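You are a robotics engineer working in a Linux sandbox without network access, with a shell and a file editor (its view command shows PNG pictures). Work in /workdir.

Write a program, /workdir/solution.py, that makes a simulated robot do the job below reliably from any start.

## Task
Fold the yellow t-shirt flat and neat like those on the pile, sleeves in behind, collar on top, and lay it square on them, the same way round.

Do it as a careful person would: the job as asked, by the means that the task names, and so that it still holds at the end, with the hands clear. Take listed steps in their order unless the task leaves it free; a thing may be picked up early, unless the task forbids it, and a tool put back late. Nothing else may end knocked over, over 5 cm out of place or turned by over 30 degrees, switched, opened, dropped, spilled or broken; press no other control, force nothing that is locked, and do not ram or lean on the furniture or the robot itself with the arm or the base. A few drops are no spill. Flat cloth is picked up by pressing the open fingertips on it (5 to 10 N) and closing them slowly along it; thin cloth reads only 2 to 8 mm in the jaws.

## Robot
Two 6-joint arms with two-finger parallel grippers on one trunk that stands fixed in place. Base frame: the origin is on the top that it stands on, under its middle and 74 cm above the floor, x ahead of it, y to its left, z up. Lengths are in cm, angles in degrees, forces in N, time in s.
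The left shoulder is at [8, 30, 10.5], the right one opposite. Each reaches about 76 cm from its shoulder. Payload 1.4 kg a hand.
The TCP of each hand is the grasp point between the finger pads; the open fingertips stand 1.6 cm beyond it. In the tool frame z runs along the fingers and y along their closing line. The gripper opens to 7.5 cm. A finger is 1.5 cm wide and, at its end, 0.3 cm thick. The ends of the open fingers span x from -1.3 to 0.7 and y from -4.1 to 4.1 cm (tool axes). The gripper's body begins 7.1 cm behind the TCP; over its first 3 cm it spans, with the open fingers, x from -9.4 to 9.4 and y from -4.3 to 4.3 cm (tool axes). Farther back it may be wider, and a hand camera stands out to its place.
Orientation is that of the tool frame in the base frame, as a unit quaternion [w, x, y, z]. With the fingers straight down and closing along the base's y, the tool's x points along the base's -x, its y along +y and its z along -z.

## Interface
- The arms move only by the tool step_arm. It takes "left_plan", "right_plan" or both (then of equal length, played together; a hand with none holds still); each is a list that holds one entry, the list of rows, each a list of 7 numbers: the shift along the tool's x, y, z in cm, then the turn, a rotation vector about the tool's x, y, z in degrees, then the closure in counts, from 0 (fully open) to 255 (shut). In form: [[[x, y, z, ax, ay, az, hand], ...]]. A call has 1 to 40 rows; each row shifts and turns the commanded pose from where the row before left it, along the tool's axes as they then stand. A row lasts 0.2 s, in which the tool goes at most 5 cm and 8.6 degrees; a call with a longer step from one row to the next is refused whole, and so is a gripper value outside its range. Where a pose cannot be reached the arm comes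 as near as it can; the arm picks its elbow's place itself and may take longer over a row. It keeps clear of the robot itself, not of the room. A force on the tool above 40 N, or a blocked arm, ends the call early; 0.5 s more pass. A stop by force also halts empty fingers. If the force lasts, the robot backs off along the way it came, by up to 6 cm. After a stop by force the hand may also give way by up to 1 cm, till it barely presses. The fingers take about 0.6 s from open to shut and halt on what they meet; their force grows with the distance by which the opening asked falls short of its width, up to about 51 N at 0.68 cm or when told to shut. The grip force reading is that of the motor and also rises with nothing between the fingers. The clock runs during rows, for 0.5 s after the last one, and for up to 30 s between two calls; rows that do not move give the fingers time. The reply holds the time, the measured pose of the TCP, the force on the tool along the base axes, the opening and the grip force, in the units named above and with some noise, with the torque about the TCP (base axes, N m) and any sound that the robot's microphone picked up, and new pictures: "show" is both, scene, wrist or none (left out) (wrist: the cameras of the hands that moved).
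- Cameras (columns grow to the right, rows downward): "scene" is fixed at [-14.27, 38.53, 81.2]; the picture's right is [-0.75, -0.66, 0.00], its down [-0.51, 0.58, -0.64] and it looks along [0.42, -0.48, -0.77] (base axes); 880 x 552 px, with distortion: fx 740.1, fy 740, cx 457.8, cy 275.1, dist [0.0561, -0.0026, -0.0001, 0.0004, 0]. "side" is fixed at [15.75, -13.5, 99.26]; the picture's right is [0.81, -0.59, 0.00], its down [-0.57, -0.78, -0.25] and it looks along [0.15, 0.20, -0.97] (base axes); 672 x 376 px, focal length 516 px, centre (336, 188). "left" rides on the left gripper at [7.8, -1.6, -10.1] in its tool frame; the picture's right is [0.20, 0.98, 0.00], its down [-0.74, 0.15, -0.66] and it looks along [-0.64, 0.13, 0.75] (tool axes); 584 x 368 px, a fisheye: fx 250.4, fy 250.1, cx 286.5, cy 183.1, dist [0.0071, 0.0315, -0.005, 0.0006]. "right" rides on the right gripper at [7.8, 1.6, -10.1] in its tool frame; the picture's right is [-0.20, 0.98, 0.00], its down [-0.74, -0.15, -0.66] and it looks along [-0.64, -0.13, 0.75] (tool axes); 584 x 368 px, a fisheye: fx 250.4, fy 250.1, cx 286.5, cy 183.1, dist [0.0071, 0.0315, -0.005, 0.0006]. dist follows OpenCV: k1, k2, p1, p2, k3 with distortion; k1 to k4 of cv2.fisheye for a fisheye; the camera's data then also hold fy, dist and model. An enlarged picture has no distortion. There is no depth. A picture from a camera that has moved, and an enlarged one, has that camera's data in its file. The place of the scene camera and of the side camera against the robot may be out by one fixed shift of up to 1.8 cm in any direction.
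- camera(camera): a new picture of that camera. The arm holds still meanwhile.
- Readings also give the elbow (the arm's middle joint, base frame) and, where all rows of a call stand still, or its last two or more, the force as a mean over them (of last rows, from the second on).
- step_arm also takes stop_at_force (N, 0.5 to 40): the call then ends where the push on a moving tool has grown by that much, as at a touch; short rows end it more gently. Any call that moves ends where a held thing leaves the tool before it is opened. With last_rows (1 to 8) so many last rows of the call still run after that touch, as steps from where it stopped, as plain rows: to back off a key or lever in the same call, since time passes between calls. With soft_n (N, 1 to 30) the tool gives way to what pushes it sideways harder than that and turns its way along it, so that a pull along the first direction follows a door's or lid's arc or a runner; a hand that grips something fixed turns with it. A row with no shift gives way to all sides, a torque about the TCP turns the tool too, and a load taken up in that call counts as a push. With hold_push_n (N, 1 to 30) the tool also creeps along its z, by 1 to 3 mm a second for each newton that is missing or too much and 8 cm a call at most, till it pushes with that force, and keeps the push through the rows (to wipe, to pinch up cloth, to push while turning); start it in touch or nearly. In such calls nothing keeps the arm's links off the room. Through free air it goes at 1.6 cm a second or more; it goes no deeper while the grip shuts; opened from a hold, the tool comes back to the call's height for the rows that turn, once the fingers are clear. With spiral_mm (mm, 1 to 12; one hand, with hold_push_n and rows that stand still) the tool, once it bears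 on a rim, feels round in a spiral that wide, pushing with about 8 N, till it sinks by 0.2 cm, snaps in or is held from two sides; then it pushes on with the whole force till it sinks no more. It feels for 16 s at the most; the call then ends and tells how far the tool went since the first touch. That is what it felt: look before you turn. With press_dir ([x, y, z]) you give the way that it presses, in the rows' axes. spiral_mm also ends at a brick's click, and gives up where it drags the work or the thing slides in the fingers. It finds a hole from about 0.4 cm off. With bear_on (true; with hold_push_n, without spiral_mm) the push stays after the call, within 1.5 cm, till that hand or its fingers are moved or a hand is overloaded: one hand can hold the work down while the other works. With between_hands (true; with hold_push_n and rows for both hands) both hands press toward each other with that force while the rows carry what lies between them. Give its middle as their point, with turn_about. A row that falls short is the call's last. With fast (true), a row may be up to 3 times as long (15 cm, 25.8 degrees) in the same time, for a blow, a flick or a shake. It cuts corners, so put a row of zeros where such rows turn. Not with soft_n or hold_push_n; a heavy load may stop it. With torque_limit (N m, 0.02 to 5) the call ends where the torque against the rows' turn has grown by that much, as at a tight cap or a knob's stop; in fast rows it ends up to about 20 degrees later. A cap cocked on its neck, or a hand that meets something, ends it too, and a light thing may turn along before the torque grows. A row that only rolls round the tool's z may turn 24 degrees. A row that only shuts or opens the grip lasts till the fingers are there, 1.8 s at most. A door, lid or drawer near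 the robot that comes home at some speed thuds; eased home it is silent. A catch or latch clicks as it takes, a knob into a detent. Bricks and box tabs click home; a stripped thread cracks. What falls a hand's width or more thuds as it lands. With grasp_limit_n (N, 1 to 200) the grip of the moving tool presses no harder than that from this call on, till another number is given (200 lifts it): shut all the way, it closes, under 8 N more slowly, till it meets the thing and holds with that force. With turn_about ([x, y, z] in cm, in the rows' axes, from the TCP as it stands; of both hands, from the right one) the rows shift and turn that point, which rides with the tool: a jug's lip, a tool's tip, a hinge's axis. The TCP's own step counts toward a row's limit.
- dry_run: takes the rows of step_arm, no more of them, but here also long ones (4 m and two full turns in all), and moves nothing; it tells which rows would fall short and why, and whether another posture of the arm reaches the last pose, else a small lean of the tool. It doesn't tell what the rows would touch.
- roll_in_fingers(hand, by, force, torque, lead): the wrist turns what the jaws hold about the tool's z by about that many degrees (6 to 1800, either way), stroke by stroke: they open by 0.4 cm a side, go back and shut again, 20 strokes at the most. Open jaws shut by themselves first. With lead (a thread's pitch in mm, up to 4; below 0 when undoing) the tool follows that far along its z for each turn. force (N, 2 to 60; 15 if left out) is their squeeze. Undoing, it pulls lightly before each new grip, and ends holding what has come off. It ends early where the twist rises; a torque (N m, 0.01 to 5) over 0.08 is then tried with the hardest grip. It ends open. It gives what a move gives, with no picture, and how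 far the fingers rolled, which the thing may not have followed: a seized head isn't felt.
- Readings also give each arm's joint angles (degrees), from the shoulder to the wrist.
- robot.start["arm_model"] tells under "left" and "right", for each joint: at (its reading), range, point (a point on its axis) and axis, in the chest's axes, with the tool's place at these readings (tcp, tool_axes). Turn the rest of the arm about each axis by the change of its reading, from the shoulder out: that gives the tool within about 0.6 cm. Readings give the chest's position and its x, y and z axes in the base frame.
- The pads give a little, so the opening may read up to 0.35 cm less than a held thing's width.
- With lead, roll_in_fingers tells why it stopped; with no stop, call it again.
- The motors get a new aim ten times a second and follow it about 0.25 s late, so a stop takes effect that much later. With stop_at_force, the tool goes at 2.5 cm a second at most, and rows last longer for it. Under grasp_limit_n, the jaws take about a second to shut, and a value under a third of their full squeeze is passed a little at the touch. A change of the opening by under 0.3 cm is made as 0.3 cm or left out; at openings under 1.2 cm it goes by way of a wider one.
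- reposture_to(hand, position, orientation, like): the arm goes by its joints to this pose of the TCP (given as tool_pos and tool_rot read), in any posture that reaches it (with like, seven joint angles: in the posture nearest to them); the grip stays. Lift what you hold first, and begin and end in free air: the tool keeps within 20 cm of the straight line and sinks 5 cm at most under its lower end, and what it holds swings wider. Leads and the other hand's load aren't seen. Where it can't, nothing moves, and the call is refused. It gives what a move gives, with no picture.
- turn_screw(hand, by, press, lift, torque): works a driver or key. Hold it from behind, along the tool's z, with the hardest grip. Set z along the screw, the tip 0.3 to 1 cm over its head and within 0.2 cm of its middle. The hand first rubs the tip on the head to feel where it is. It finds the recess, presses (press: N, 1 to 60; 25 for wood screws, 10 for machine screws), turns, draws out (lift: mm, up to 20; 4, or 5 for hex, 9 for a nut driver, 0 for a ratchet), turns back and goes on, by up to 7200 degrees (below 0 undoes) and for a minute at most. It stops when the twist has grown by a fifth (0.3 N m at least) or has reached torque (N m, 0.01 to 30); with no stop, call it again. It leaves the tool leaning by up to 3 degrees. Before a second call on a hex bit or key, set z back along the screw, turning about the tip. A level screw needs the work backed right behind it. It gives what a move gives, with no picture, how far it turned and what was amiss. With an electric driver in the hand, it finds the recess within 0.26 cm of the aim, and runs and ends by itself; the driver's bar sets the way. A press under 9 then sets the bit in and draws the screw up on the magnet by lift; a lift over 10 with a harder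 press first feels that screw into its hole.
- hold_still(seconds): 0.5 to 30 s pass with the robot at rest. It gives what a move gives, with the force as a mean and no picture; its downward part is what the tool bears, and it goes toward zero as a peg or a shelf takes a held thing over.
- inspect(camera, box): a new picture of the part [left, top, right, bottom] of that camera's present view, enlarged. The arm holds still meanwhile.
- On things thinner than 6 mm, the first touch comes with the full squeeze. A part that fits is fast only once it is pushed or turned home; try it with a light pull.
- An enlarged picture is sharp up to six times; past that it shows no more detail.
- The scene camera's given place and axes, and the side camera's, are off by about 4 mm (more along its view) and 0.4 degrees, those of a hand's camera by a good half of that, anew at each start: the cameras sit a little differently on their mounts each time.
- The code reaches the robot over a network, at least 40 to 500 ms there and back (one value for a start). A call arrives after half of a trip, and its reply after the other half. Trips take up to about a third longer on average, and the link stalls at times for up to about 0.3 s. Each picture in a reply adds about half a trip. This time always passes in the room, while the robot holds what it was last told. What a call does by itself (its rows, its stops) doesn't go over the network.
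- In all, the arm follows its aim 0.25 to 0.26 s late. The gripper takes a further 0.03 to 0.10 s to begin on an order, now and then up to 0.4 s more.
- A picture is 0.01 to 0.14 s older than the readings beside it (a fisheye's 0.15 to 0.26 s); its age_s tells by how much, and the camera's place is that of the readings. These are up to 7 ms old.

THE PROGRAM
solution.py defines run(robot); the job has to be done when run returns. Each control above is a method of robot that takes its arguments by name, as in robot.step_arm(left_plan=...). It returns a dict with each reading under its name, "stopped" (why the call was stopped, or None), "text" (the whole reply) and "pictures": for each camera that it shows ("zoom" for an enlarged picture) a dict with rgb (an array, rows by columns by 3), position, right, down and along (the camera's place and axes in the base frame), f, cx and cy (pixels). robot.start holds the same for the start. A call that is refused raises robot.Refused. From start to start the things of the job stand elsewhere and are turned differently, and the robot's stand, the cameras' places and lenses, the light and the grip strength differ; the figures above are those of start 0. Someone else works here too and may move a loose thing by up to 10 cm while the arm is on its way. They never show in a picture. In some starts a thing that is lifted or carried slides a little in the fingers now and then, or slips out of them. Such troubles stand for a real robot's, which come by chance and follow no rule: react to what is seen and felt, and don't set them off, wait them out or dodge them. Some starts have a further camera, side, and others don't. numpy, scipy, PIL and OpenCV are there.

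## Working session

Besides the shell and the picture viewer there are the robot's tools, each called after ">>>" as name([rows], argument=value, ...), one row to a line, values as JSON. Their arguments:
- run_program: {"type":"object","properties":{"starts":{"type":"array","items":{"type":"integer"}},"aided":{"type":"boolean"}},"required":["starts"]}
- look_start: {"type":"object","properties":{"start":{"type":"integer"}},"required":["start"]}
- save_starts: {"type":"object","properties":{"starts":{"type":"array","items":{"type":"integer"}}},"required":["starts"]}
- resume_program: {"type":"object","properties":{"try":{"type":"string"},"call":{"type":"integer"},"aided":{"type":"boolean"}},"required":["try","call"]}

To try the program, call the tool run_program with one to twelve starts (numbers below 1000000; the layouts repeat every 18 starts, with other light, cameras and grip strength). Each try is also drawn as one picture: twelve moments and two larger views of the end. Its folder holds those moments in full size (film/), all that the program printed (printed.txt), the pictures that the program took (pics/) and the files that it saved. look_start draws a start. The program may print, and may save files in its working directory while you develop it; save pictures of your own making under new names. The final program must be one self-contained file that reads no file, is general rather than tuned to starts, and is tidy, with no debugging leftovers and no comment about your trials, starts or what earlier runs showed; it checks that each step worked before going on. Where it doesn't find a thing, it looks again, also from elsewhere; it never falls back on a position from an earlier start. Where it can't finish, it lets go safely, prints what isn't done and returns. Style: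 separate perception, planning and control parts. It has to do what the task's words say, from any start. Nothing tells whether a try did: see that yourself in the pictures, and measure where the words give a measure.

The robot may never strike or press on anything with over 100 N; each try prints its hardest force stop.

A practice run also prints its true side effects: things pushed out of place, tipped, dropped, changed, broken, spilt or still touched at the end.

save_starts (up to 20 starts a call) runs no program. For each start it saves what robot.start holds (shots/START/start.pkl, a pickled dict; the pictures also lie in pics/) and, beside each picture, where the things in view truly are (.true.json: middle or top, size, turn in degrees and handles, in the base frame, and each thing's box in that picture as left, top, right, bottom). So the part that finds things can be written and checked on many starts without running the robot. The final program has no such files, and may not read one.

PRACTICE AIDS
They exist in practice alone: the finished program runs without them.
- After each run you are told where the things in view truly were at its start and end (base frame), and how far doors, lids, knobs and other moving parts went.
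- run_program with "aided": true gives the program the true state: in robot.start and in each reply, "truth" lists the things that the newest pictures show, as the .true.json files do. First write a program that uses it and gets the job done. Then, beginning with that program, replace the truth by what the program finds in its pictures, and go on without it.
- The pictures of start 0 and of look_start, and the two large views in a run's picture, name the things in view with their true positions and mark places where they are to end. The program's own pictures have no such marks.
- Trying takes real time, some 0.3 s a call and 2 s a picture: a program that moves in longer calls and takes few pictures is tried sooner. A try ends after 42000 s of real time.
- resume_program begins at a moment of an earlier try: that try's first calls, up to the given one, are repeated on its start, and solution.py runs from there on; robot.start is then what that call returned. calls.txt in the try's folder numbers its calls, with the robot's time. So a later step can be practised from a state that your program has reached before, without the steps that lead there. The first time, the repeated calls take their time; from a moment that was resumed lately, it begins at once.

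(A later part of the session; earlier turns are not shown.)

View /workdir/tmp/a.jpg

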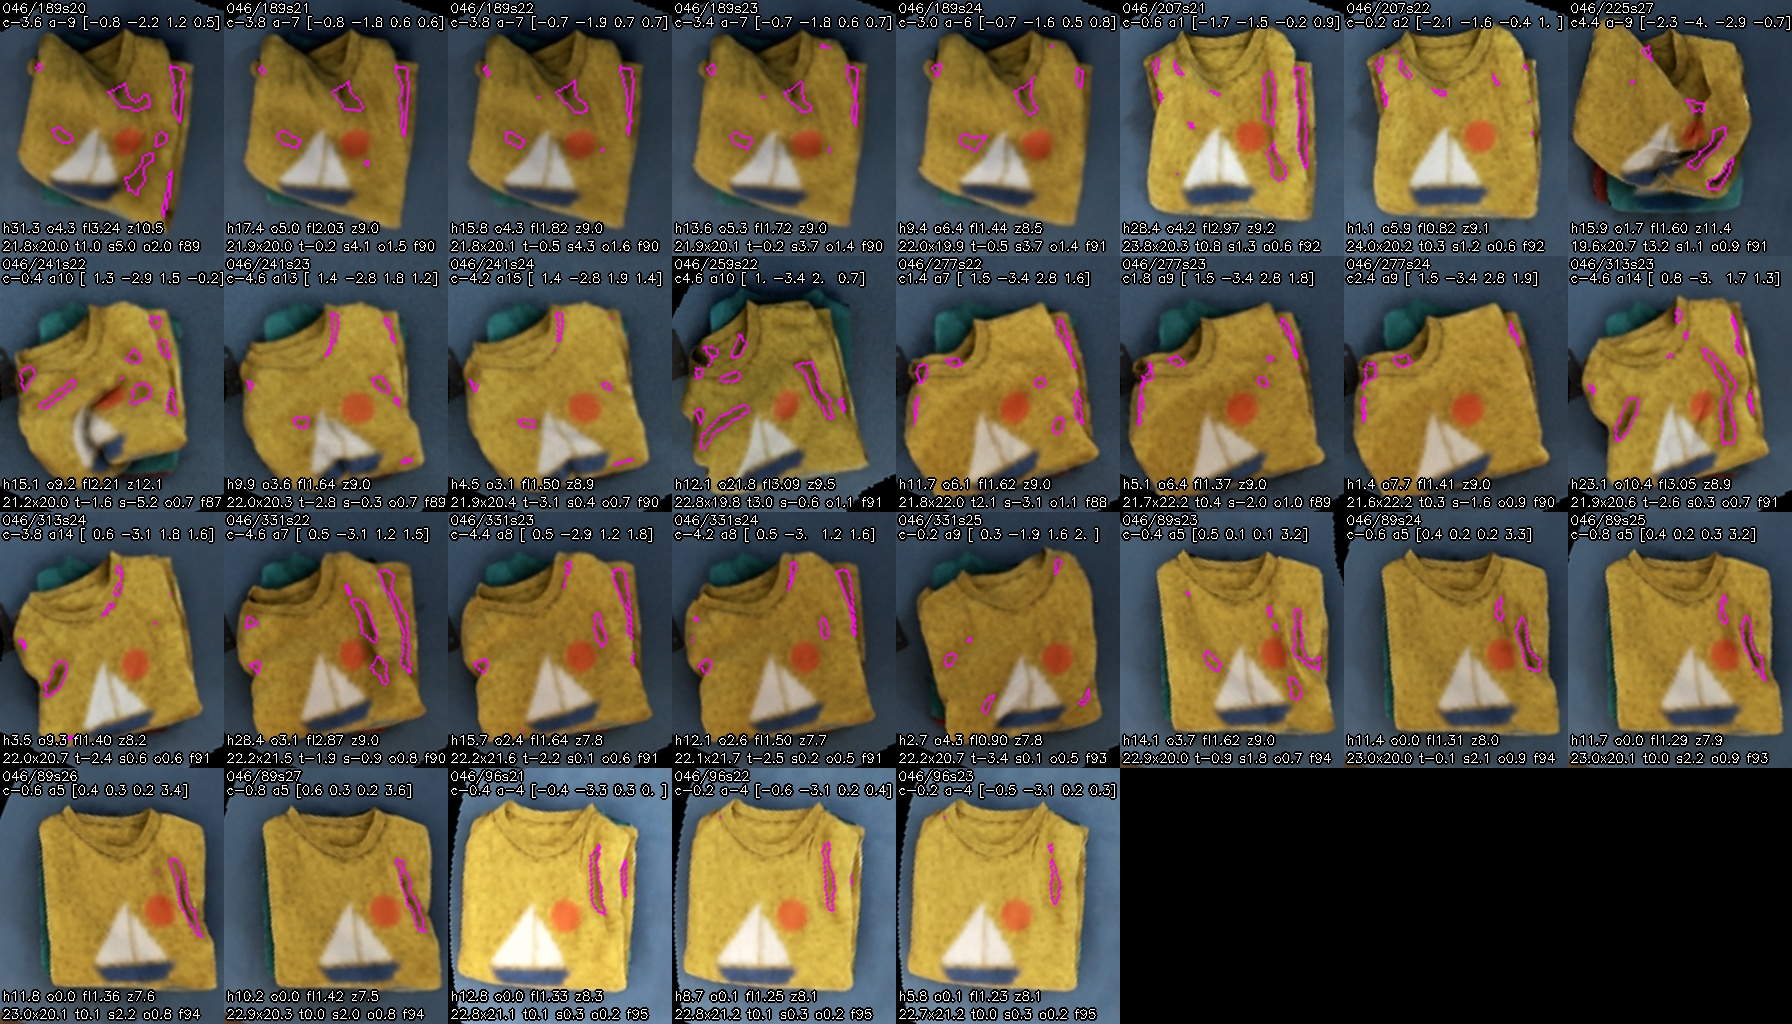

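```bash
cd /workdir && sed -n 280,440p src/c_plan.py
```

```text
        """The aim from which the nearer hand's camera (a view in the tool's frame) best shows this slab from above."""
        hand = nearer_hand(slab.middle())
        camera = cameras[hand]
        poses = grid_of(self.chains[hand].bearing(slab.middle()) + np.arange(-105, 106, 15), *2 * [np.arange(-45, 46, 15)])
        rots = orientation(poses[:, 0], poses[:, 1:])
        offsets = grid_of(*2 * [np.arange(-12, 13, 4)])
        tips = at_height(slab.middle() + offsets[:, None], 45.0) - rots @ camera.pos
        rim = at_height(slab.place(FOLDED.middle + 1.4 * (FOLDED.points[::4] - FOLDED.middle)), PILE_HEIGHT + 1)
        shown = sampled(camera.clear, camera.project((rim - tips[..., None, :]) @ rots).reshape(len(offsets), -1, 2))
        cost = 150 * (1 - shown.reshape(tips.shape[:2] + (-1,)).mean(-1)) + length(offsets)[:, None]
        offset, pose = np.unravel_index(np.argsort(cost, axis=None)[:8000], cost.shape)
        aims = np.c_[tips[offset, pose], poses[pose], np.zeros(len(pose))]
        return self._cheapest({hand: self._shortlist(hand, aims, cost[offset, pose], np.zeros(1))})[1] or self.near({hand: Aim.of(aims[0])})

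    def close_look(self, slab, rim_height):
        """An aim low over a folded shirt, where errors of the arm's readings shift its camera and its fingertips alike."""
        hand, side = nearer_hand(self.site.pile.middle()), self.site.open_side()
        place = slab.middle() + 4.0 * heading(self.site.pile.angle + 90 * side)
        yaw = self.facing(hand, place, self.site.pile.angle - 90 * side)
        return self.near({hand: Aim(at_height(place, rim_height + 6.4), yaw, tuple(-10 * heading(yaw)))})


def edge_grasp(point, inward, depth):
    """A pinch across the rim, with the inner finger this far on the cloth."""
    gap = min(depth + 2.0, FULL_GAP)
    return Grasp(point + (depth - gap / 2) * inward, angle_of(inward), gap)


def usable_corners(outline, site):
    index, angle, inward = outline.corners()
    index = index[on_grid(site.free, outline.rim[index] + 1.5 * inward[index])]
    return outline.rim[index], inward[index], angle[index]


def corner_grasps(outline, site, released, depth, rng):
    """Choices of one or two pinches on an unrecognised shirt, best first, given where the hands last let go of it.

    What hung lowest lies farthest from there, and is a true corner of the shirt."""
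    points, inward, angle = usable_corners(outline, site)
    merit = rng.normal(0, 0.5, len(points)) - 0.04 * angle
    picks = []
    if len(points) and len(released) == 2:
        height = abs((points - released[0]) @ turned(unit(released[0] - released[1]), 90))
        apex = np.argmax(height + merit)
        ends = [np.argmax(merit - length(points - place)) for place in released]
        ends.sort(key=lambda i: rng.normal(0, 2) - length(points[i] - points[apex]))
        picks = [[apex, end] for end in ends if height[apex] > 9 and length(points[apex] - points[end]) > 22]
        merit += height
    elif len(points) and len(released) == 1:
        far = np.argmax(length(points - released[0]) + merit)
        near = np.argmax(length(points - points[far]) + merit)
        picks = [[far, near]] if length(points[far] - points[near]) > 38 else []
        merit += length(points - released[0])
    else:
        merit += 0.3 * np.minimum(points[:, 0], 24)
        depth += 1.0
    choices = [[edge_grasp(points[i], inward[i], depth) for i in pick] for pick in picks + list(np.argsort(-merit)[:, None])]
    cells = GRID[grown(outline.mask, -1.5) & site.free]
    if len(cells):
        choices.append([Grasp(cells[np.argmin(length(cells - site.centre))], 90.0, FULL_GAP)])
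    return choices


def fold_line(side):
    """The shoulder end and the hem end of a side fold, in the pattern."""
    return np.array([[3.0, side * 10.1], [SHIRT_LENGTH, side * 11.1]])


def open_fold_line(outline, match, site):
    """Both ends of a side fold's line on the table, if the shirt lies open around them; else None."""
    best, line = 0.0, None
    for side in (1, -1):
        landmarks = np.array([NECK, HEM]) * [1, side]
        shifts = [local_shift(outline, match, length(OPEN.points - mark) < 8, 1.6) for mark in landmarks]
        ends = match.place(fold_line(side) + shifts)
        gaps, nearest = cKDTree(outline.rim).query(ends)
        ends = outline.rim[nearest]
        fits = [match.fit[length(OPEN.points - mark) < 8].mean() for mark in landmarks]
        merit = min(fits) + match.fit[side * OPEN.points[:, 1] > FOLDED_WIDTH / 2].mean()
        if min(fits) > 0.45 and gaps.max() < 1.0 and merit > 1.2 and ends[:, 0].mean() > best and on_grid(site.free, ends).all():
            best, line = ends[:, 0].mean(), ends
    return line


def line_grasps(ends, depth):
    """Pinches that gather the cloth into a ridge along the line between two rim points."""
    along = unit(ends[1] - ends[0])
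    return [Grasp(end + inset * along, angle_of(along) + 90, 4.2) for end, inset in zip(ends, (2.2, -0.6 * depth))]


def side_grasps(outline, match, site, depth):
    """Choices of pinches at the top and the bottom of one side of a recognised shirt, best first."""
    places, inward = match.place(OPEN.points), -turned(OPEN.normals, match.angle)
    seam = OPEN.points[:, 0] < SHIRT_LENGTH - 0.1
    lying = (ndimage.uniform_filter1d(match.fit, 3, mode="wrap") > 0.55) & seam & (abs(OPEN.points[:, 1]) > NECK[1])
    points, inward, local = places[lying], inward[lying], OPEN.points[lying]
    doubt = np.zeros(len(points))
    tips, tip_inward, _ = usable_corners(outline, site)
    if len(tips):
        gap, nearest = OPEN.tree.query(match.local(tips))
        points, inward = np.r_[points, tips], np.r_[inward, tip_inward]
        local, doubt = np.r_[local, OPEN.points[nearest]], np.r_[doubt, np.where(gap < 5, gap, np.inf)]
    doubt += np.where(on_grid(site.free, points + inward), 0.4 * np.maximum(24 - points[:, 0], 0), np.inf)
    choices = []
    for side in (1, -1) if len(points) else ():
        wanted = np.array([fold_line(side)[0], [SHIRT_LENGTH - 1.5, side * HEM[1]]])
        cost = length((local - wanted[:, None]) * [[[1.4, 0.7]], [[1.0, 1.0]]]) + doubt
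        top, bottom = cost.argmin(1)
        if cost[0, top] < 23 and cost[1, bottom] < 14:
            choices.append((cost[0, top] + cost[1, bottom], [edge_grasp(points[i], inward[i], depth) for i in (top, bottom)]))
    return [grasps for _, grasps in sorted(choices, key=lambda choice: choice[0])]


def shoulder_grasps(outline, match, site, depth):
    """Pinches on the rim nearest to where the far shoulder and hem corner belong, whether or not they lie flat."""
    free = np.flatnonzero(on_grid(site.free, outline.rim - outline.normals) & outline.sure)
    wanted = match.place(np.array([(6.0, 16.0), HEM]) * [1, far_side(match)])
    picks = free[length(outline.rim[free] - wanted[:, None]).argmin(1)] if len(free) else []
    return [[edge_grasp(outline.rim[i], -outline.normals[i], depth) for i in picks]] if len(picks) else []


def sleeve_grasps(outline, match, site, depth):
    """Choices of one pinch, the nearest to a sleeve's tip first. Hanging from there brings front and back into line again."""
    points, inward, _ = usable_corners(outline, site)
    return [[edge_grasp(points[i], inward[i], depth)] for i in np.argsort(length(abs(match.local(points)) - SLEEVE_TIP))]


def far_side(frame):
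    """The sign of y, in a shirt's frame, on the side away from the robot."""
    return 1 if wrapped(frame.angle) < 0 else -1


def plan_fetch(postures, outline, pile):
    """A pinch on a shirt that lies on or beside the pile, or None."""
    depth, beside = depth_of(outline.mask), pile.outside(GRID)
    cost = np.where((depth > 1) & (abs(beside) > 2) & postures.site.table, 0.1 * length(GRID - postures.site.centre) - np.minimum(depth, 5), np.inf)
    while cost.min() < np.inf:
        cell = np.unravel_index(np.argmin(cost), cost.shape)
        point = at_height(GRID[cell], (PILE_HEIGHT + 0.5) * (beside[cell] < 0))
        options = [(hand, Aim(point, postures.facing(hand, point, pile.angle + quarter), gap=6.0)) for hand in HANDS for quarter in (0, 90, 180, 270)
                   if (pile.outside(point[:2] + np.outer([3, -3], heading(pile.angle + quarter + 90))) * np.sign(beside[cell])).min() > 1]
        strains = [postures.strain(hand, [aim], exact=True) for hand, aim in options]
        if min(strains, default=np.inf) < np.inf:
            return dict([options[np.argmin(strains)]])
        cost[length(GRID - point[:2]) < 4] = np.inf
    return None


def plan_shove(postures, packet, goal):
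    """A hand's aims before and after it slides the packet toward a goal by pressing on it; or None.

    The fingers press where the friction under the shirt has its line of action, so that the cloth keeps its shape."""
    depth, middle = -packet.outside(GRID), packet.middle()
    cells, inner = GRID[depth > 0], GRID[depth > min(8.0, depth.max() - 0.5)]
    turn = np.clip(wrapped(goal.angle - packet.angle), -MOST_TURN, MOST_TURN)
    moved = Frame(goal.middle(), turn)
    slip = unit(moved.place(cells - middle) - cells)
    pull, moment = slip.mean(0), (turned(cells - middle, 90) * slip).sum(1).mean()
    point = inner[np.argmin(length(inner - middle - turned(pull, -90) * moment / (pull @ pull + 0.1)))]
    start, end = at_height(point, 0.6), at_height(moved.place(point - middle), 0.6)
    options = [(hand, Aim(start, yaw, gap=FULL_GAP), Aim(end, yaw + 1.08 * turn, gap=FULL_GAP))
```

```bash
cd /workdir && cat src/b_percept.py
```

```text
# ======================================================================================
# Perception
# ======================================================================================

CELL = 0.25
GRID_ORIGIN = np.array([-20.0, -85.0])
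GRID = GRID_ORIGIN + CELL * np.moveaxis(np.indices((340, 680)), 0, -1)
TABLE_TINT = 0.78, 1.21


def sampled(image, pixels):
    pixels = np.asarray(pixels, np.float32)
    rows = pixels.reshape(-1, pixels.shape[-2], 2)
    return cv2.remap(image, rows[..., 0], rows[..., 1], cv2.INTER_LINEAR).reshape(pixels.shape[:-1] + image.shape[2:])


def on_grid(layer, points):
    """Values of a plan-view layer at points of the table plane."""
    cells = np.clip(np.rint((np.asarray(points)[..., :2] - GRID_ORIGIN) / CELL).astype(int), 0, np.array(layer.shape[:2]) - 1)
    return layer[cells[..., 0], cells[..., 1]]


def grown(mask, by):
    """The mask widened by so many cm, or narrowed if that is negative."""
    disc = cv2.getStructuringElement(cv2.MORPH_ELLIPSE, (2 * int(round(abs(by) / CELL)) + 1,) * 2)
    return (cv2.dilate if by > 0 else cv2.erode)(mask.astype(np.uint8), disc) > 0


def largest_patch(mask):
    labels, count = ndimage.label(mask)
    return labels == 1 + np.argmax(np.bincount(labels.ravel())[1:]) if count else mask


def hull_of(mask):
    corners = cv2.convexHull(cv2.findNonZero(mask.astype(np.uint8)))
    return cv2.fillConvexPoly(np.zeros(mask.shape, np.uint8), corners, 1) > 0


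def depth_of(mask):
    """For each cell, how far it lies inside the mask."""
    return CELL * cv2.distanceTransform(mask.astype(np.uint8), cv2.DIST_L2, 5)


def area_of(mask):
    return np.count_nonzero(mask) * CELL ** 2


def balanced(rgb):
    """The picture without its colour cast, judged by the blue table."""
    r, g, b = (rgb[::4, ::4].reshape(-1, 3).astype(np.float32) + 4).T
    table = (r > 0.64 * g) & (r < 0.95 * g) & (b > g) & (b < 1.5 * g) & (b > 1.2 * r) & (g > 45) & (b < 250)
    if table.sum() < 200:
        return rgb
    gain = [TABLE_TINT[0] / np.median(r[table] / g[table]), 1, TABLE_TINT[1] / np.median(b[table] / g[table])]
    return np.clip(rgb * np.float32(gain / np.max(gain)), 0, 255).astype(np.uint8)


class Colours:
    """Colour classes of a picture, from ratios that do not depend on its brightness."""

    def __init__(self, rgb):
        r, g, b = np.moveaxis(cv2.GaussianBlur(rgb.astype(np.float32), (0, 0), 0.7) + 4, -1, 0)
        self.value = np.maximum(np.maximum(r, g), b)
        self.yellow = (b < 0.58 * g) & (g > 0.62 * r) & (g < 1.06 * r) & (r > 35)
        self.warm = (b < 0.85 * g) & (g > 0.55 * r) & (g < 1.1 * r) & (r > 30)
        self.orange = (g < 0.58 * r) & (b < 0.5 * r) & (r > 60)
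        self.teal = (r < 0.65 * g) & (b < 1.14 * g) & (b > 0.72 * g) & (g > 30)
        self.blue = (b > 1.08 * g) & (g > 1.08 * r) & (b > 1.27 * r) & (b > 35)
        self.pale = (b > 0.78 * g) & (r > 0.85 * b) & (g > 0.8 * r)


def camera_shift(view):
    """How far a fixed camera truly stands from its given place, judged by the dark plates under the arms."""
    points, normals = [], []
    for side in (1, -1):
        for x in np.arange(PLATE_X[0] + 0.6, PLATE_X[1] - 0.5, 0.4):
            points += [(x, side * PLATE_Y[0]), (x, side * PLATE_Y[1])]
            normals += [(0, -side), (0, side)]
        for y in np.r_[PLATE_Y[0] + np.arange(0.6, 7, 0.6), PLATE_Y[1] - np.arange(0.6, 7, 0.6)]:
            points += [(PLATE_X[0], side * y), (PLATE_X[1], side * y)]
            normals += [(-1, 0), (1, 0)]
    points, normals = at_height(points, 0.2), at_height(normals, 0.0)
    rgb = view.rgb.astype(np.float32)
    blue = cv2.GaussianBlur(np.maximum(rgb[..., 2] - rgb[..., 0], 0), (0, 0), 0.7)
    dark = cv2.GaussianBlur((rgb.max(-1) < 110).astype(np.float32), (0, 0), 0.7)
    best = np.zeros(3)
    for span, step, gap in ((3.0, 0.5, 0.5), (0.6, 0.15, 0.25)):
        axis = np.arange(-span, span + 1e-6, step)
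        shifts = best + grid_of(axis, axis, axis)
        inner = view.project(points - gap * normals - shifts[:, None])
        outer = view.project(points + gap * normals - shifts[:, None])
        score = (np.maximum(sampled(blue, outer) - sampled(blue, inner), 0) * sampled(dark, inner)).sum(1)
        best = shifts[np.argmax(score / max(score.max(), 1) - 0.004 * (shifts ** 2).sum(1))]
    return best


def unblocked(view, balls):
    """Picture mask that is 1 where none of the balls (x, y, z, radius) or the stand is in the way."""
    mask = view.clear.copy()
    stand = [(x - POLE_LEAN * z, y, z, 0.8 * radius) for x, y, top, radius in POSTS for z in np.arange(0, top + 1, 2.0)]
    for *centre, radius in [*balls, *stand]:
        depth = (centre - view.pos) @ view.axes[2]
        if depth > 1:
            pixel = view.project(centre)
            cv2.circle(mask, (int(pixel[0]), int(pixel[1])), int((radius + 0.7) * view.focal[0] / depth), 0, -1)
    return mask


class PlanView:
    """The table from straight above, put together from several pictures; earlier ones take precedence."""

    def __init__(self, views, balls, z=0.4):
        self.rgb = np.zeros(GRID.shape[:2] + (3,), np.uint8)
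        self.seen = np.zeros(GRID.shape[:2], bool)
        self.z = z
        for view in views:
            self.add(view, balls)

    def add(self, view, balls):
        pixels = view.project(at_height(GRID, self.z))
        new = (sampled(unblocked(view, balls), pixels) > 0.99) & ~self.seen
        self.rgb[new] = sampled(balanced(view.rgb), pixels)[new]
        self.seen |= new


def find_table(plan):
    """Front edge (x), right edge and left edge (y) of the blue top, as far as it is seen."""
    top = grown(grown(Colours(plan.rgb).blue & plan.seen, -1.5), 1.5)
    top &= largest_patch(grown(top, 12))
    edges = []
    for axis, way in ((0, 1), (1, -1), (1, 1)):
        ends = np.where(top, way * GRID[..., axis], -np.inf).max(axis)
        edges.append(way * np.sort(ends)[-int(8 / CELL)])
    return edges


@dataclass
class Outline:
    """The shirt from above: its region, its rim (anticlockwise, in steps of RIM_STEP, at height z) and its print."""
    mask: np.ndarray
    rim: np.ndarray
    normals: np.ndarray
    sure: np.ndarray
    printed: np.ndarray
    z: float

    def corners(self, reach=3.0):
        """Indices of the rim's outward corners, with the angle and the inward direction along the whole rim."""
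        count = int(reach / RIM_STEP)
        back, ahead = np.roll(self.rim, count, 0) - self.rim, np.roll(self.rim, -count, 0) - self.rim
        angle = (angle_of(back) - angle_of(ahead)) % 360
        sharpest = angle == ndimage.minimum_filter1d(angle, 2 * count - 1, mode="wrap")
        return np.flatnonzero(sharpest & (angle < 155) & self.sure), angle, heading(angle_of(ahead) + angle / 2)


RIM_STEP = 0.5


def outline_of(mask, seen, ink, z):
    contour = max(cv2.findContours(mask.astype(np.uint8), cv2.RETR_EXTERNAL, cv2.CHAIN_APPROX_NONE)[0], key=len)
    rim = ndimage.gaussian_filter1d(GRID_ORIGIN + CELL * contour[:, 0, ::-1], 1.2, axis=0, mode="wrap")
    rim = resampled(np.r_[rim, rim[:1]], RIM_STEP)
    normals = turned(unit(np.roll(rim, -2, 0) - np.roll(rim, 2, 0)), -90)
    return Outline(mask, rim, normals, on_grid(grown(seen, -0.75), rim), ink & grown(mask, -1.0), z)


def find_shirt(plan, table, folded=False):
    """The outline of the yellow shirt on the table (a mask), or None. A folded one runs straight where hidden or printed."""
    colours = Colours(plan.rgb)
    core = grown(grown(colours.yellow & plan.seen & table, -0.25), 0.25)
    core &= largest_patch(grown(core, 1.5))
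    if area_of(core) < 60:
        return None
    core = ndimage.binary_propagation(core, mask=colours.yellow & plan.seen & grown(table, 4))
    filled = ndimage.binary_fill_holes(core | (grown(core, 0.25) & colours.warm & table))
    bright = colours.value > 0.75 * np.median(colours.value[core])
    ink = (colours.pale & bright | colours.orange) & plan.seen & (hull_of(filled) if folded else grown(grown(filled, 4), -4))
    ink = grown(grown(ink, -0.25), 0.25) & grown(table, -0.5)
    mask = largest_patch(ndimage.binary_fill_holes(grown(grown(filled | ink, 0.25), -0.25)))
    if folded:
        mask = ndimage.binary_fill_holes(mask | hull_of(mask) & (~plan.seen | grown(ink & colours.pale, 5)))
    return outline_of(mask, plan.seen, ink | colours.blue, plan.z)


@dataclass
class Frame:
    """A shirt's own axes on the table: from the middle of its collar end, x runs down its length."""
    origin: np.ndarray
    angle: float

    def place(self, points):
        return self.origin + turned(points, self.angle)

    def local(self, points):
        return turned(np.asarray(points)[..., :2] - self.origin, -self.angle)


@dataclass
class Match(Frame):
    """A placing of the flat pattern on an outline; fit tells for each pattern point how well it lies on the rim."""
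    fit: np.ndarray
    score: float


def likely_placings(pattern, rim, normals, count=70):
    """Origins and angles of the pattern that many pairs of like-turned rim and pattern points vote for."""
    turn = angle_of(normals)[:, None] - angle_of(pattern.normals)
    corner = rim.min(0) - 35
    size = (rim.max(0) + 36 - corner).astype(int)
    found = []
    for angle in range(0, 360, 4):
        i, j = np.nonzero(np.abs(wrapped(turn - angle)) < 12)
        cells = np.rint(rim[i] - turned(pattern.points[j] - pattern.middle, angle) - corner).astype(int)
        weight = 1 / np.sqrt(np.bincount(pattern.edge))[pattern.edge[j]]
        votes = np.bincount(cells[:, 0] * size[1] + cells[:, 1], weight, size.prod()).reshape(size)
        votes = cv2.GaussianBlur(votes.astype(np.float32), (0, 0), 0.8)
        peaks = np.argwhere((votes == cv2.dilate(votes, np.ones((5, 5)))) & (votes > 0.75 * votes.max()))
        found += [(votes[tuple(p)], *(corner + p - turned(pattern.middle, angle)), angle) for p in peaks]
    found = np.array(sorted(found, reverse=True)[:count])
    return found[:, 1:3], found[:, 3]


def settle(points, normals, outline, origins, angles, tolerance=0.7):
    """Shifts and turns each placing of a shape till it lies best on the rim. Returns origins, angles and the fit of each point."""
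    rim = outline.rim[outline.sure]
    tree = cKDTree(np.c_[rim, 3 * outline.normals[outline.sure]])
    for slack in np.maximum([1.5, 1.2, 0.9, 0, 0, 0], tolerance):
        arms, facing = turned(points, angles[:, None]), turned(normals, angles[:, None])
        gap, nearest = tree.query(np.concatenate([origins[:, None] + arms, 3 * facing], -1), distance_upper_bound=3)
        fit = np.exp(-0.5 * (gap / slack) ** 2)
        miss = ((rim[nearest % len(rim)] - origins[:, None] - arms) * facing).sum(-1)
        slope = np.concatenate([facing, (turned(arms, 90) * facing).sum(-1, keepdims=True)], -1)
        step = np.linalg.solve(np.einsum("kn,kni,knj->kij", fit, slope, slope) + np.diag([1, 1, 100]),
                               np.einsum("kn,kni->ki", fit * miss, slope)[..., None])[..., 0]
        origins, angles = origins + step[:, :2], angles + np.degrees(step[:, 2])
    return origins, angles, np.minimum(1.25 * fit, 1)


def match_pattern(pattern, outline, print_bonus=3.0):
    """The distinct ways in which part of the pattern fits the outline, best first."""
    placings = likely_placings(pattern, outline.rim[outline.sure], outline.normals[outline.sure])
    cloth, ink = GRID[::6, ::6][outline.mask[::6, ::6]], GRID[outline.printed]
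    matches = []
    for origin, angle, row in zip(*settle(pattern.points, pattern.normals, outline, *placings)):
        match = Match(origin, angle, row, 0.0)
        edges = (np.sqrt(np.bincount(pattern.edge, row) + 1) - 1).sum()
        corners = (row[pattern.corners - 2] * row[pattern.corners + 1]).sum()
        match.score = 2 * edges + 2 * corners + 8 * (pattern.outside(match.local(cloth)) < 0.5).mean()
        if len(ink) > 50 and length(match.local(ink.mean(0)) - PRINT) < 5:
            match.score += print_bonus
        matches.append(match)
    distinct = []
    for match in sorted(matches, key=lambda m: -m.score):
        if all(abs(wrapped(match.angle - m.angle)) > 15 or length(match.origin - m.origin) > 6 for m in distinct):
            distinct.append(match)
    return distinct


def recognise(outline):
    """The match of the open pattern, if one is clearly the best; else None."""
    best, *others = match_pattern(OPEN, outline)
    return best if best.score > max([25.5] + [match.score for match in others]) + 2.5 else None


def follow(frame, before, part, after, shift):
    """The frame of a part of the rim (a mask of its points) that should have moved by about this shift; None if it lies elsewhere."""
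    origins, angles, fit = settle(frame.local(before.rim[part]), turned(before.normals[part], -frame.angle), after,
                                  frame.origin + np.outer([1.0, 0.5, 0.0], shift), np.full(3, frame.angle))
    best = np.argmax(fit.sum(1) - np.arange(3))
    return Frame(origins[best], angles[best]) if fit[best].sum() * RIM_STEP > 10 else None


def print_area(outline, frame):
    """How much of the print shows, where it belongs."""
    return area_of(outline.printed & (length(frame.local(GRID) - PRINT) < 9))


def local_shift(outline, frame, part, reach):
    """How far a part of the pattern (a mask of its points) has to be shifted, in the frame's axes, to lie on the rim."""
    axis = np.arange(-reach, reach + 0.01, 0.2)
    shifts = grid_of(axis, axis)
    tree = cKDTree(np.c_[frame.local(outline.rim), turned(outline.normals, -frame.angle)])
    gaps = tree.query(np.c_[OPEN.points, OPEN.normals][part] + np.c_[shifts, 0 * shifts][:, None])[0]
    return shifts[np.argmin(np.minimum(gaps, 1.2).mean(1) + 0.01 * length(shifts))]


@dataclass
class Slab(Frame):
    """A folded shirt as a rectangle, with what spoils that shape."""
    length: float = FOLDED_LENGTH
    width: float = FOLDED_WIDTH
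    taper: float = 0.0
    skew: float = 0.0
    overhang: float = 0.0
    fill: float = 1.0
    collar: float = 0.0

    def middle(self):
        return self.place([self.length / 2, 0])

    def moved(self, middle, angle):
        return replace(self, origin=middle - self.length / 2 * heading(angle), angle=angle)

    def rim(self):
        """The points of the folded pattern, scaled to its size."""
        return FOLDED.points * [self.length / FOLDED_LENGTH, self.width / FOLDED_WIDTH]

    def distance(self, other):
        """About how far the corners of another slab lie from where they would if it lay square on this one."""
        return length(other.middle() - self.middle()) + 0.2 * abs(wrapped(other.angle - self.angle))

    def edge_errors(self, rim):
        """How far a rim's least and greatest x and y, in this slab's frame, lie from its own edges."""
        local = self.local(rim)
        return np.r_[local.min(0), local.max(0)] - [0, -self.width / 2, self.length, self.width / 2]

    def flaw(self, wanted_length):
        """Its worst fault, as a multiple of what is allowed."""
        faults = [self.length - wanted_length, self.width - FOLDED_WIDTH, self.taper, self.skew, self.overhang, 1 - self.fill, self.collar]
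        return (np.abs(faults) / [1.8, 2.0, 2.8, 2.8, 1.5, 0.11, 2.2]).max()

    def outside(self, points):
        """How far points lie outside the rectangle; negative inside it."""
        size = np.array([self.length, self.width])
        return (abs(self.local(points) - [self.length / 2, 0]) - size / 2).max(-1)


def median_line(x, y):
    """Slope and offset of a line through points, unmoved by a few strays."""
    i, j = np.nonzero(x[:, None] - x > 3)
    slope = np.median((y[i] - y[j]) / (x[i] - x[j])) if len(i) else 0.0
    return slope, np.median(y - slope * x)


def folded_edge(outline, frame, side):
    """How far a shirt's folded side lies from its middle line at the collar and at the hem, and by how much it bulges."""
    (x, y), facing = (frame.local(outline.rim) * [1, side]).T, side * turned(outline.normals, -frame.angle)[:, 1]
    slope, offset = median_line(x[facing > 0.8], y[facing > 0.8])
    return offset + slope * np.array([0, SHIRT_LENGTH]), (y - slope * x - offset).max()


def fit_slab(outline, angle):
    """The rectangle of a folded shirt whose length runs from the collar roughly in this direction."""
    frame = Frame(GRID[outline.mask].mean(0), angle)
    for _ in range(3):
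        (x, y), facing = frame.local(outline.rim).T, turned(outline.normals, -frame.angle)
        sides = [(side * facing[:, 1] > 0.8) & (side * y > 0) for side in (1, -1)]
        (left_slope, left), (right_slope, right) = (median_line(x[side], y[side]) for side in sides)
        frame = Frame(frame.place([0, (left + right) / 2]), frame.angle + np.degrees((left_slope + right_slope) / 2))
    end = (facing[:, 0] > 0.8) & (x > 0)
    skew, far = median_line(y[end], x[end])
    near = np.sort(x)[2]
    slab = Slab(frame.place([near, 0]), frame.angle, far - near, left - right)
    slab.taper, slab.skew = (left_slope - right_slope) * slab.length, skew * slab.width
    slab.overhang = slab.outside(outline.rim).max()
    slab.fill = outline.mask[slab.outside(GRID) < 0].mean()
    slab.collar = local_shift(outline, slab, length(OPEN.points) < 7.5, 4.6)[1]
    return slab


def find_creases(plan, outline, slab):
    """Mask of the narrow shadows that ridges cast on the plain cloth of a folded shirt, away from its collar."""
    colours = Colours(plan.rgb)
    plain = grown(outline.mask & colours.yellow & plan.seen, -0.75) & (length((slab.local(GRID) - [0.5, slab.collar]) * [1, 1.1]) > 8.0)

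    def brightness(reach):
        total, weight = (cv2.GaussianBlur(np.float32(layer), (0, 0), reach / CELL) for layer in (plain * np.log(colours.value), plain))
        return total / (weight + 1e-6)

    return plain & (brightness(1.5) - brightness(0.45) > 0.06)


def uncovered(plan, outline):
    """How far the top of the pile shows beyond the shirt that lies on it."""
    beyond = depth_of(~outline.mask)
    return beyond[grown(Colours(plan.rgb).teal & plan.seen & (beyond < 6), -0.5)].max(initial=0.0)


def relocate(slab, outline):
    """The slab, moved onto an outline that shows part of it; None if there is no such outline near it."""
    if outline is None or outline.sure.sum() < 20:
        return None
    tries = grid_of(*2 * [np.arange(-6, 7, 3)], np.arange(-20, 21, 10))
    middles, angles, fit = settle(slab.rim() - [slab.length / 2, 0], FOLDED.normals, outline,
                                  slab.middle() + tries[:, :2], slab.angle + tries[:, 2], 1.5)
    best = np.argmax(fit.sum(1))
    log("NOTE relocate", fit[best].mean().round(2), (fit[best].sum() / outline.sure.sum() / RIM_STEP).round(2))  # dev
    return slab.moved(middles[best], angles[best]) if fit[best].sum() > max(22, 0.55 * outline.sure.sum() * RIM_STEP) else None


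def pile_outline(plan):
    """The outline of the teal shirt on top of the pile, or None."""
    colours = Colours(plan.rgb)
    teal = grown(grown(colours.teal & plan.seen, -0.25), 0.25)
    teal &= largest_patch(grown(grown(teal, -0.5), 3))
    if area_of(teal) < 40:
        return None
    ink = colours.pale & (colours.value > 1.1 * np.median(colours.value[teal])) | colours.orange
    outline = outline_of(hull_of(teal), plan.seen & ~colours.yellow & grown(teal, 3), ink, plan.z)
    return outline if outline.sure.sum() > 20 else None


def find_pile(plan, angle=None):
    """The match of the folded pattern that agrees best with the pile's rim and print, and roughly with this angle; or None."""
    outline = pile_outline(plan)
    matches = match_pattern(FOLDED, outline, 12.0) if outline else []
    return next((match for match in matches if angle is None or abs(wrapped(match.angle - angle)) < 40), None)


def camera_error(view, pile):
    """The correction of a hand camera's pose with which the pile appears in its true shape and at its known place."""
    outline = pile_outline(PlanView([view], [], PILE_RIM_HEIGHT))
    pixels = view.project(at_height(outline.rim[outline.sure], outline.z))

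    def misfit(change):
        return np.r_[FOLDED.outside(pile.local(view.corrected(change).on_plane(pixels, outline.z))), 0.08 * change]

    def slopes(change):
        return np.array([misfit(change + step) - misfit(change - step) for step in np.eye(6) / 4]).T * 2

    return optimize.least_squares(misfit, np.zeros(6), slopes, loss="soft_l1", f_scale=0.5, max_nfev=20).x


def pile_slide(plan, pile, side):
    """How far the top of the pile has slid toward this side, judged by as much of that edge as shows."""
    x, y = np.moveaxis(pile.local(GRID) * [1, side] - [pile.length / 2, pile.width / 2], -1, 0)
    teal = grown(grown(Colours(plan.rgb).teal & plan.seen, -0.25), 0.25) & (abs(x) < 7.5) & (abs(y) < 5)
    return np.clip(np.sort(y[teal])[-20] + 0.9, 0, 3) if area_of(teal) > 4 else 0.0


def moved_pile(plan, pile):
    """Where the pile now stands if it shows well outside its known place; else None."""
    beside = pile.outside(GRID)
    stray = grown(Colours(plan.rgb).teal & plan.seen & (beside > 1.5) & (beside < 14), -0.5)
    return find_pile(plan, pile.angle) if area_of(stray) > 12 else None
```

```bash
cd /workdir && cat tmp/laid.py devlib.py; ls runs | cut -c1-3 | sort | uniq -c | tail -15; grep -vE "^ {4}(left|right) aim|^t=|picture" runs/046_start89/log.txt | tail -75 | cut -c1-330
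```

```text
exec(open('devlib.py').read())
import re
class PV: pass
def laid_items(pats=('runs/03[5-9]*','runs/04*')):
    for d in sorted(sum((glob.glob(p) for p in pats),[])):
        if not os.path.exists(d+'/log.txt'): continue
        L=open(d+'/log.txt').read().split('\n')
        for i,l in enumerate(L):
            m=re.match(r'== (s\d+) laid \[\s*(\S+)\s+(\S+?)\s*\] (\S+)',l)
            if not m: continue
            v=list(map(float,re.findall(r'-?\d+\.?\d*',L[i-1]))); s=Slab(np.array(v[:2]),v[2],v[7],v[8])
            ang=s.angle-float(m[4]); pile=Slab(np.zeros(2),0).moved(s.middle()-turned([float(m[2]),float(m[3])],ang),ang)
            z=np.load(f'{d}/{m[1]}.npz'); p=PV(); p.rgb,p.seen,p.z=z['rgb'],z['seen'],5.8
            yield d[5:].replace('_start','/')+m[1],p,pile,L[i+1]
def upright(img,pile,k=8,r=(16,14)):
    g=np.stack(np.meshgrid(np.arange(-r[0],r[0],1/k),np.arange(-r[1],r[1],1/k),indexing='ij'),-1)+FOLDED.middle
    c=((pile.place(g)-GRID_ORIGIN)/CELL).astype(np.float32)
    return cv2.remap(img,c[...,1],c[...,0],cv2.INTER_CUBIC)
def sheet(ims,cols,f='tmp/a.jpg'):
    ims=ims+[0*ims[0]]*(-len(ims)%cols)
    cv2.imwrite(f,np.vstack([np.hstack(ims[i:i+cols]) for i in range(0,len(ims),cols)]))
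def label(im,t,y=12): cv2.putText(im,t,(2,y),0,.42,(0,0,0),3); cv2.putText(im,t,(2,y),0,.42,(255,255,255),1); return im
if __name__=='__main__' and sys.argv[0].endswith('laid.py'):
    ims=[label(upright(p.rgb[...,::-1].copy(),pile),n) for n,p,pile,_ in laid_items()]
    print(len(ims)); sheet(ims,8)
import json,cv2,pickle,glob,sys,os,time,numpy as np
for _f in sorted(glob.glob('/workdir/src/[a-d]_*.py')): exec(compile(open(_f).read(),_f,'exec'))
if os.path.exists('/workdir/src/dev.py'): exec(open('/workdir/src/dev.py').read())
from mont import mont
np.set_printoptions(precision=1,suppress=True,linewidth=200)
def load(f):
    j=json.load(open(f[:-4]+'.json')); j['rgb']=cv2.imread(f)[...,::-1].copy(); return j
def shot(s): return pickle.load(open(f'/workdir/shots/{s}/start.pkl','rb'))
def truth(i):
    T=[json.load(open(f)) for f in glob.glob(f'/workdir/shots/{i}/pics/*.true.json')]
    return [t for j in T for t in (j if isinstance(j,list) else j.get('things',j))]
def layout(i):
    st=shot(i); t=[t for t in truth(i) if 'teal' in t['name']][0]
    a=t['yaw']-90; pile=Slab(np.array(t['centre'][:2])-FOLDED_LENGTH/2*heading(a),a)
    ch={h:Chain(h,st['arm_model'][h],np.array(st['chest position'])) for h in HANDS}
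    f=f'/workdir/tmp/edges{i}.json'
    if not os.path.exists(f):
        class R: start=st
        arms=Arms(R); json.dump([float(v) for v in find_table(PlanView([View(st["pictures"][n],sh) for n,sh in Eyes(R,arms).shifts.items()],arms.balls(),0.0))],open(f,'w'))
    site=Site(json.load(open(f)),pile)
    return pile,site,Postures(ch,site)
      1 032
      1 033
      1 034
      1 035
      1 036
      1 037
      1 038
      6 039
     12 040
     12 041
      1 042
     12 043
      1 044
      1 045
     12 046
== s20 close []
   ON PILE [[6.6, -17.3], [-1.2, -25.7], [10.6, -23.6], [5.8, -27.8], [2.6, -19.1]] {'centre': [33.8, 28.7, 1.2], 'corners': [[21.6, 22.6, 1.7], [39.7, 16.6, 1.0], [45.7, 34.6, 2.1], [27.2, 40.9, 0.5]], 'top_z': 3.9, 'lies_open': 0.29}
NOTE berth [ 0.2 -7.6] -37.602455249007846
      truth [[26.7, 36.7, 1.0], [22.6, 25.8, 2.2], [32.8, 32.2, 0.5], [29.9, 26.5, 1.3]] neck [23.7, 33.4, 0.2] open 0.29 top 3.9
      truth [[22.7, 35.2, 1.0], [25.1, 23.9, 2.2], [30.2, 34.7, 0.5], [30.9, 28.4, 1.3]] neck [21.9, 30.9, 0.2] open 0.29 top 3.7
      truth [[22.2, 34.9, 0.9], [25.1, 23.7, 2.2], [29.8, 34.8, 0.6], [30.7, 28.4, 1.3]] neck [21.7, 30.5, 0.2] open 0.29 top 3.6
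STEP carry 215.6
NOTE relocate 0.63 1.06
   slab [22.1 30.2] 18.7 close 21.4x20.1 tp0.2 sk0.3 ov0.2 f0.95 c1.0
== s21 close []
   ON PILE [[1.8, -17.1], [0.3, -28.6], [8.8, -20.1], [7.3, -26.4], [-0.3, -21.0]] {'centre': [32.6, 32.5, 1.1], 'corners': [[20.2, 38.7, 0.4], [26.1, 20.5, 1.7], [44.5, 26.1, 1.0], [38.7, 44.2, 1.7]], 'top_z': 3.6, 'lies_open': 0.29}
NOTE berth [ 0.1 -3.9] -2.5901756711896837
      truth [[22.3, 34.9, 0.9], [25.1, 23.7, 2.2], [29.8, 34.8, 0.4], [30.7, 28.5, 1.3]] neck [21.7, 30.5, 0.2] open 0.29 top 3.7
      truth [[21.4, 36.6, 1.0], [24.9, 25.6, 2.1], [28.9, 36.9, 0.3], [30.1, 30.7, 1.4]] neck [21.0, 32.1, 0.2] open 0.29 top 3.7
      truth [[21.0, 37.1, 0.9], [24.5, 26.1, 2.1], [28.5, 37.4, 0.6], [29.7, 31.1, 1.3]] neck [20.6, 32.7, 0.2] open 0.29 top 3.6
STEP carry 225.1
NOTE relocate 0.64 1.02
   slab [20.9 32.8] 20.5 close 21.4x20.1 tp0.2 sk0.3 ov0.2 f0.95 c1.0
== s22 close []
   ON PILE [[1.5, -14.7], [0.7, -26.2], [8.6, -17.2], [7.4, -23.5], [-0.5, -18.6]] {'centre': [31.5, 35.3, 1.1], 'corners': [[18.7, 40.7, 0.4], [25.7, 22.9, 1.7], [43.6, 29.5, 1.0], [37.0, 47.3, 1.6]], 'top_z': 3.6, 'lies_open': 0.29}
NOTE berth [-0.  -0.7] -0.7232648537225828
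NOTE packet [np.float64(20.932345092235835), np.float64(32.790949900139196), np.float64(20.526002894964652), np.float64(21.44924064202778), np.float64(20.092345689382178), 1]
== h 1 before tip [33.2 26.6  6.2] 7.49
NOTE z0 0.5465860521078036
      truth [[20.4, 38.3, 1.0], [24.7, 28.3, 1.9], [28.0, 38.7, 0.5], [29.2, 32.7, 2.1]] neck [20.3, 33.9, 0.3] open 0.25 top 5.5
== h 2 shut tip [31.9 32.6  2.1] 0.91
      truth [[20.2, 38.4, 0.9], [22.3, 35.6, 7.9], [27.8, 39.1, 1.3], [26.0, 40.1, 7.6]] neck [19.9, 34.7, 2.0] open 0.15 top 12.8
      truth [[20.2, 38.4, 0.9], [22.3, 35.5, 7.9], [27.8, 39.1, 1.2], [26.1, 39.9, 7.6]] neck [19.9, 34.7, 1.9] open 0.15 top 12.8
== h 3 stands tip [28.4 41.5  8.6] 0.86
      truth [[20.2, 38.8, 2.6], [20.9, 39.8, 10.8], [27.0, 41.8, 4.2], [25.1, 43.7, 10.1]] neck [18.8, 38.3, 5.1] open 0.1 top 16.0
      truth [[20.2, 38.7, 2.5], [20.9, 39.5, 10.8], [27.1, 41.6, 4.1], [25.2, 43.3, 10.1]] neck [18.8, 38.0, 5.0] open 0.1 top 16.0
== h 4 stands tip [27.  45.7 11.1] 0.83
      truth [[20.2, 40.2, 4.4], [19.1, 44.9, 11.1], [26.6, 44.4, 5.4], [24.3, 47.3, 10.7]] neck [18.2, 41.9, 5.4] open 0.12 top 16.3
      truth [[20.2, 40.1, 4.3], [19.2, 44.5, 11.2], [26.6, 44.3, 5.4], [24.3, 47.1, 10.7]] neck [18.3, 41.7, 5.2] open 0.12 top 16.4
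== h 5 stands tip [25.4 49.6 11.1] 0.81
      truth [[18.6, 48.2, 5.2], [15.8, 56.8, 6.2], [24.9, 53.3, 5.5], [21.3, 58.2, 6.5]] neck [16.5, 49.9, 4.7] open 0.22 top 13.2
      truth [[18.6, 48.2, 5.2], [15.8, 56.8, 6.2], [24.9, 53.3, 5.5], [21.3, 58.2, 6.6]] neck [16.5, 50.0, 4.7] open 0.23 top 13.2
== h 6 down tip [21.5 60.3  6.7] 0.78
NOTE slide 0.0
      truth [[18.5, 48.2, 5.1], [14.2, 59.3, 5.1], [24.8, 53.3, 5.5], [20.9, 59.1, 4.8]] neck [16.4, 49.9, 4.5] open 0.28 top 9.0
STEP check_pile 250.7
   slab [12.3 53.5] 26.3 laid [0.1 1.6] 5 P51 22.9x20.0 tp-0.9 sk1.8 ov0.7 f0.94 c-0.4
== s23 laid [0.1 1.6] 5 P51 []
   ON PILE [[3.4, -3.4], [3.6, 8.5], [11.1, -1.1], [9.7, 5.8], [2.1, -1.1]] {'centre': [25.4, 56.8, 5.3], 'corners': [[13.4, 60.8, 6.4], [20.9, 43.0, 5.5], [37.4, 52.4, 5.3], [29.7, 68.7, 7.2]], 'top_z': 9.0, 'lies_open': 0.28}
NOTE edges [0.5 0.1 0.1 3.2] creases 17.8125 flaw 1.62
== h 7 laid tip [25.6 62.1 34.2] 0.0
      truth [[18.5, 48.2, 5.2], [14.1, 59.4, 5.1], [24.8, 53.3, 5.5], [20.9, 59.1, 4.8]] neck [16.4, 50.1, 4.5] open 0.28 top 8.1
STEP check_pile 260.3
      truth [[18.5, 48.2, 5.2], [14.1, 59.4, 5.0], [24.8, 53.4, 5.5], [20.9, 59.1, 4.8]] neck [16.4, 50.1, 4.5] open 0.28 top 8.0
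   slab [12.3 53.4] 26.4 laid [0.1 1.6] 5 P53 23.0x20.0 tp-0.1 sk2.1 ov0.9 f0.94 c-0.6
== s24 laid [0.1 1.6] 5 P53 []
   ON PILE [[3.4, -3.4], [3.5, 8.6], [11.2, -1.0], [9.7, 5.8], [2.1, -0.9]] {'centre': [25.4, 56.9, 5.3], 'corners': [[13.4, 61.0, 6.3], [20.6, 43.3, 6.1], [37.4, 52.4, 5.4], [29.9, 69.2, 6.1]], 'top_z': 8.0, 'lies_open': 0.28}
NOTE edges [0.5 0.1 0.2 3.3] creases 11.4375 flaw 1.3
== h 8 laid tip [25.3 62.4 34.6] 0.0
      truth [[18.5, 48.2, 5.1], [14.1, 59.4, 5.0], [24.8, 53.4, 5.5], [20.9, 59.1, 4.8]] neck [16.4, 50.1, 4.5] open 0.28 top 7.9
STEP check_pile 269.5
   slab [12.3 53.3] 26.5 laid [0.1 1.5] 5 P53 23.0x20.1 tp0.0 sk2.2 ov0.9 f0.93 c-0.8
== s25 laid [0.1 1.5] 5 P53 []
   ON PILE [[3.4, -3.4], [3.5, 8.6], [11.2, -1.0], [9.7, 5.8], [2.1, -0.9]] {'centre': [25.4, 56.9, 5.3], 'corners': [[13.3, 61.0, 6.2], [20.6, 43.3, 6.2], [37.4, 52.4, 5.4], [29.9, 69.2, 6.0]], 'top_z': 7.9, 'lies_open': 0.28}
NOTE edges [0.4 0.1 0.2 3.2] creases 11.6875 flaw 1.29
== h 9 laid tip [25.3 62.5 34.6] 0.0
      truth [[18.5, 48.2, 5.2], [14.1, 59.5, 5.0], [24.8, 53.4, 5.5], [20.9, 59.1, 4.9]] neck [16.3, 50.1, 4.5] open 0.28 top 7.6
STEP check_pile 279.2
   slab [12.3 53.5] 26.4 laid [0.1 1.7] 5 P54 23.0x20.1 tp0.1 sk2.2 ov0.8 f0.94 c-0.6
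== s26 laid [0.1 1.7] 5 P54 []
   ON PILE [[3.4, -3.4], [3.5, 8.7], [11.2, -1.0], [9.7, 5.8], [2.1, -0.8]] {'centre': [25.4, 57.0, 5.2], 'corners': [[13.3, 61.1, 6.1], [20.6, 43.4, 6.3], [37.4, 52.4, 5.4], [30.0, 69.3, 5.7]], 'top_z': 7.6, 'lies_open': 0.28}
NOTE edges [0.5 0.3 0.2 3.4] creases 11.8125 flaw 1.35
== h 10 laid tip [25.3 62.4 35. ] 0.0
      truth [[18.5, 48.2, 5.2], [14.0, 59.6, 5.0], [24.8, 53.4, 5.5], [20.9, 59.1, 4.8]] neck [16.3, 50.3, 4.5] open 0.28 top 7.5
STEP check_pile 289.0
   slab [12.3 53.8] 25.8 laid [0.2 1.8] 5 P55 22.9x20.3 tp0.0 sk2.0 ov0.8 f0.94 c-0.8
== s27 laid [0.2 1.8] 5 P55 []
   ON PILE [[3.4, -3.4], [3.5, 8.8], [11.2, -1.0], [9.7, 5.8], [2.1, -0.7]] {'centre': [25.4, 57.0, 5.2], 'corners': [[13.2, 61.4, 5.8], [20.4, 43.6, 6.5], [37.4, 52.4, 5.4], [30.0, 69.4, 5.4]], 'top_z': 7.5, 'lies_open': 0.28}
NOTE edges [0.6 0.3 0.3 3.5] creases 10.25 flaw 1.39
== h 11 laid tip [25.2 62.2 34.8] 0.0
```

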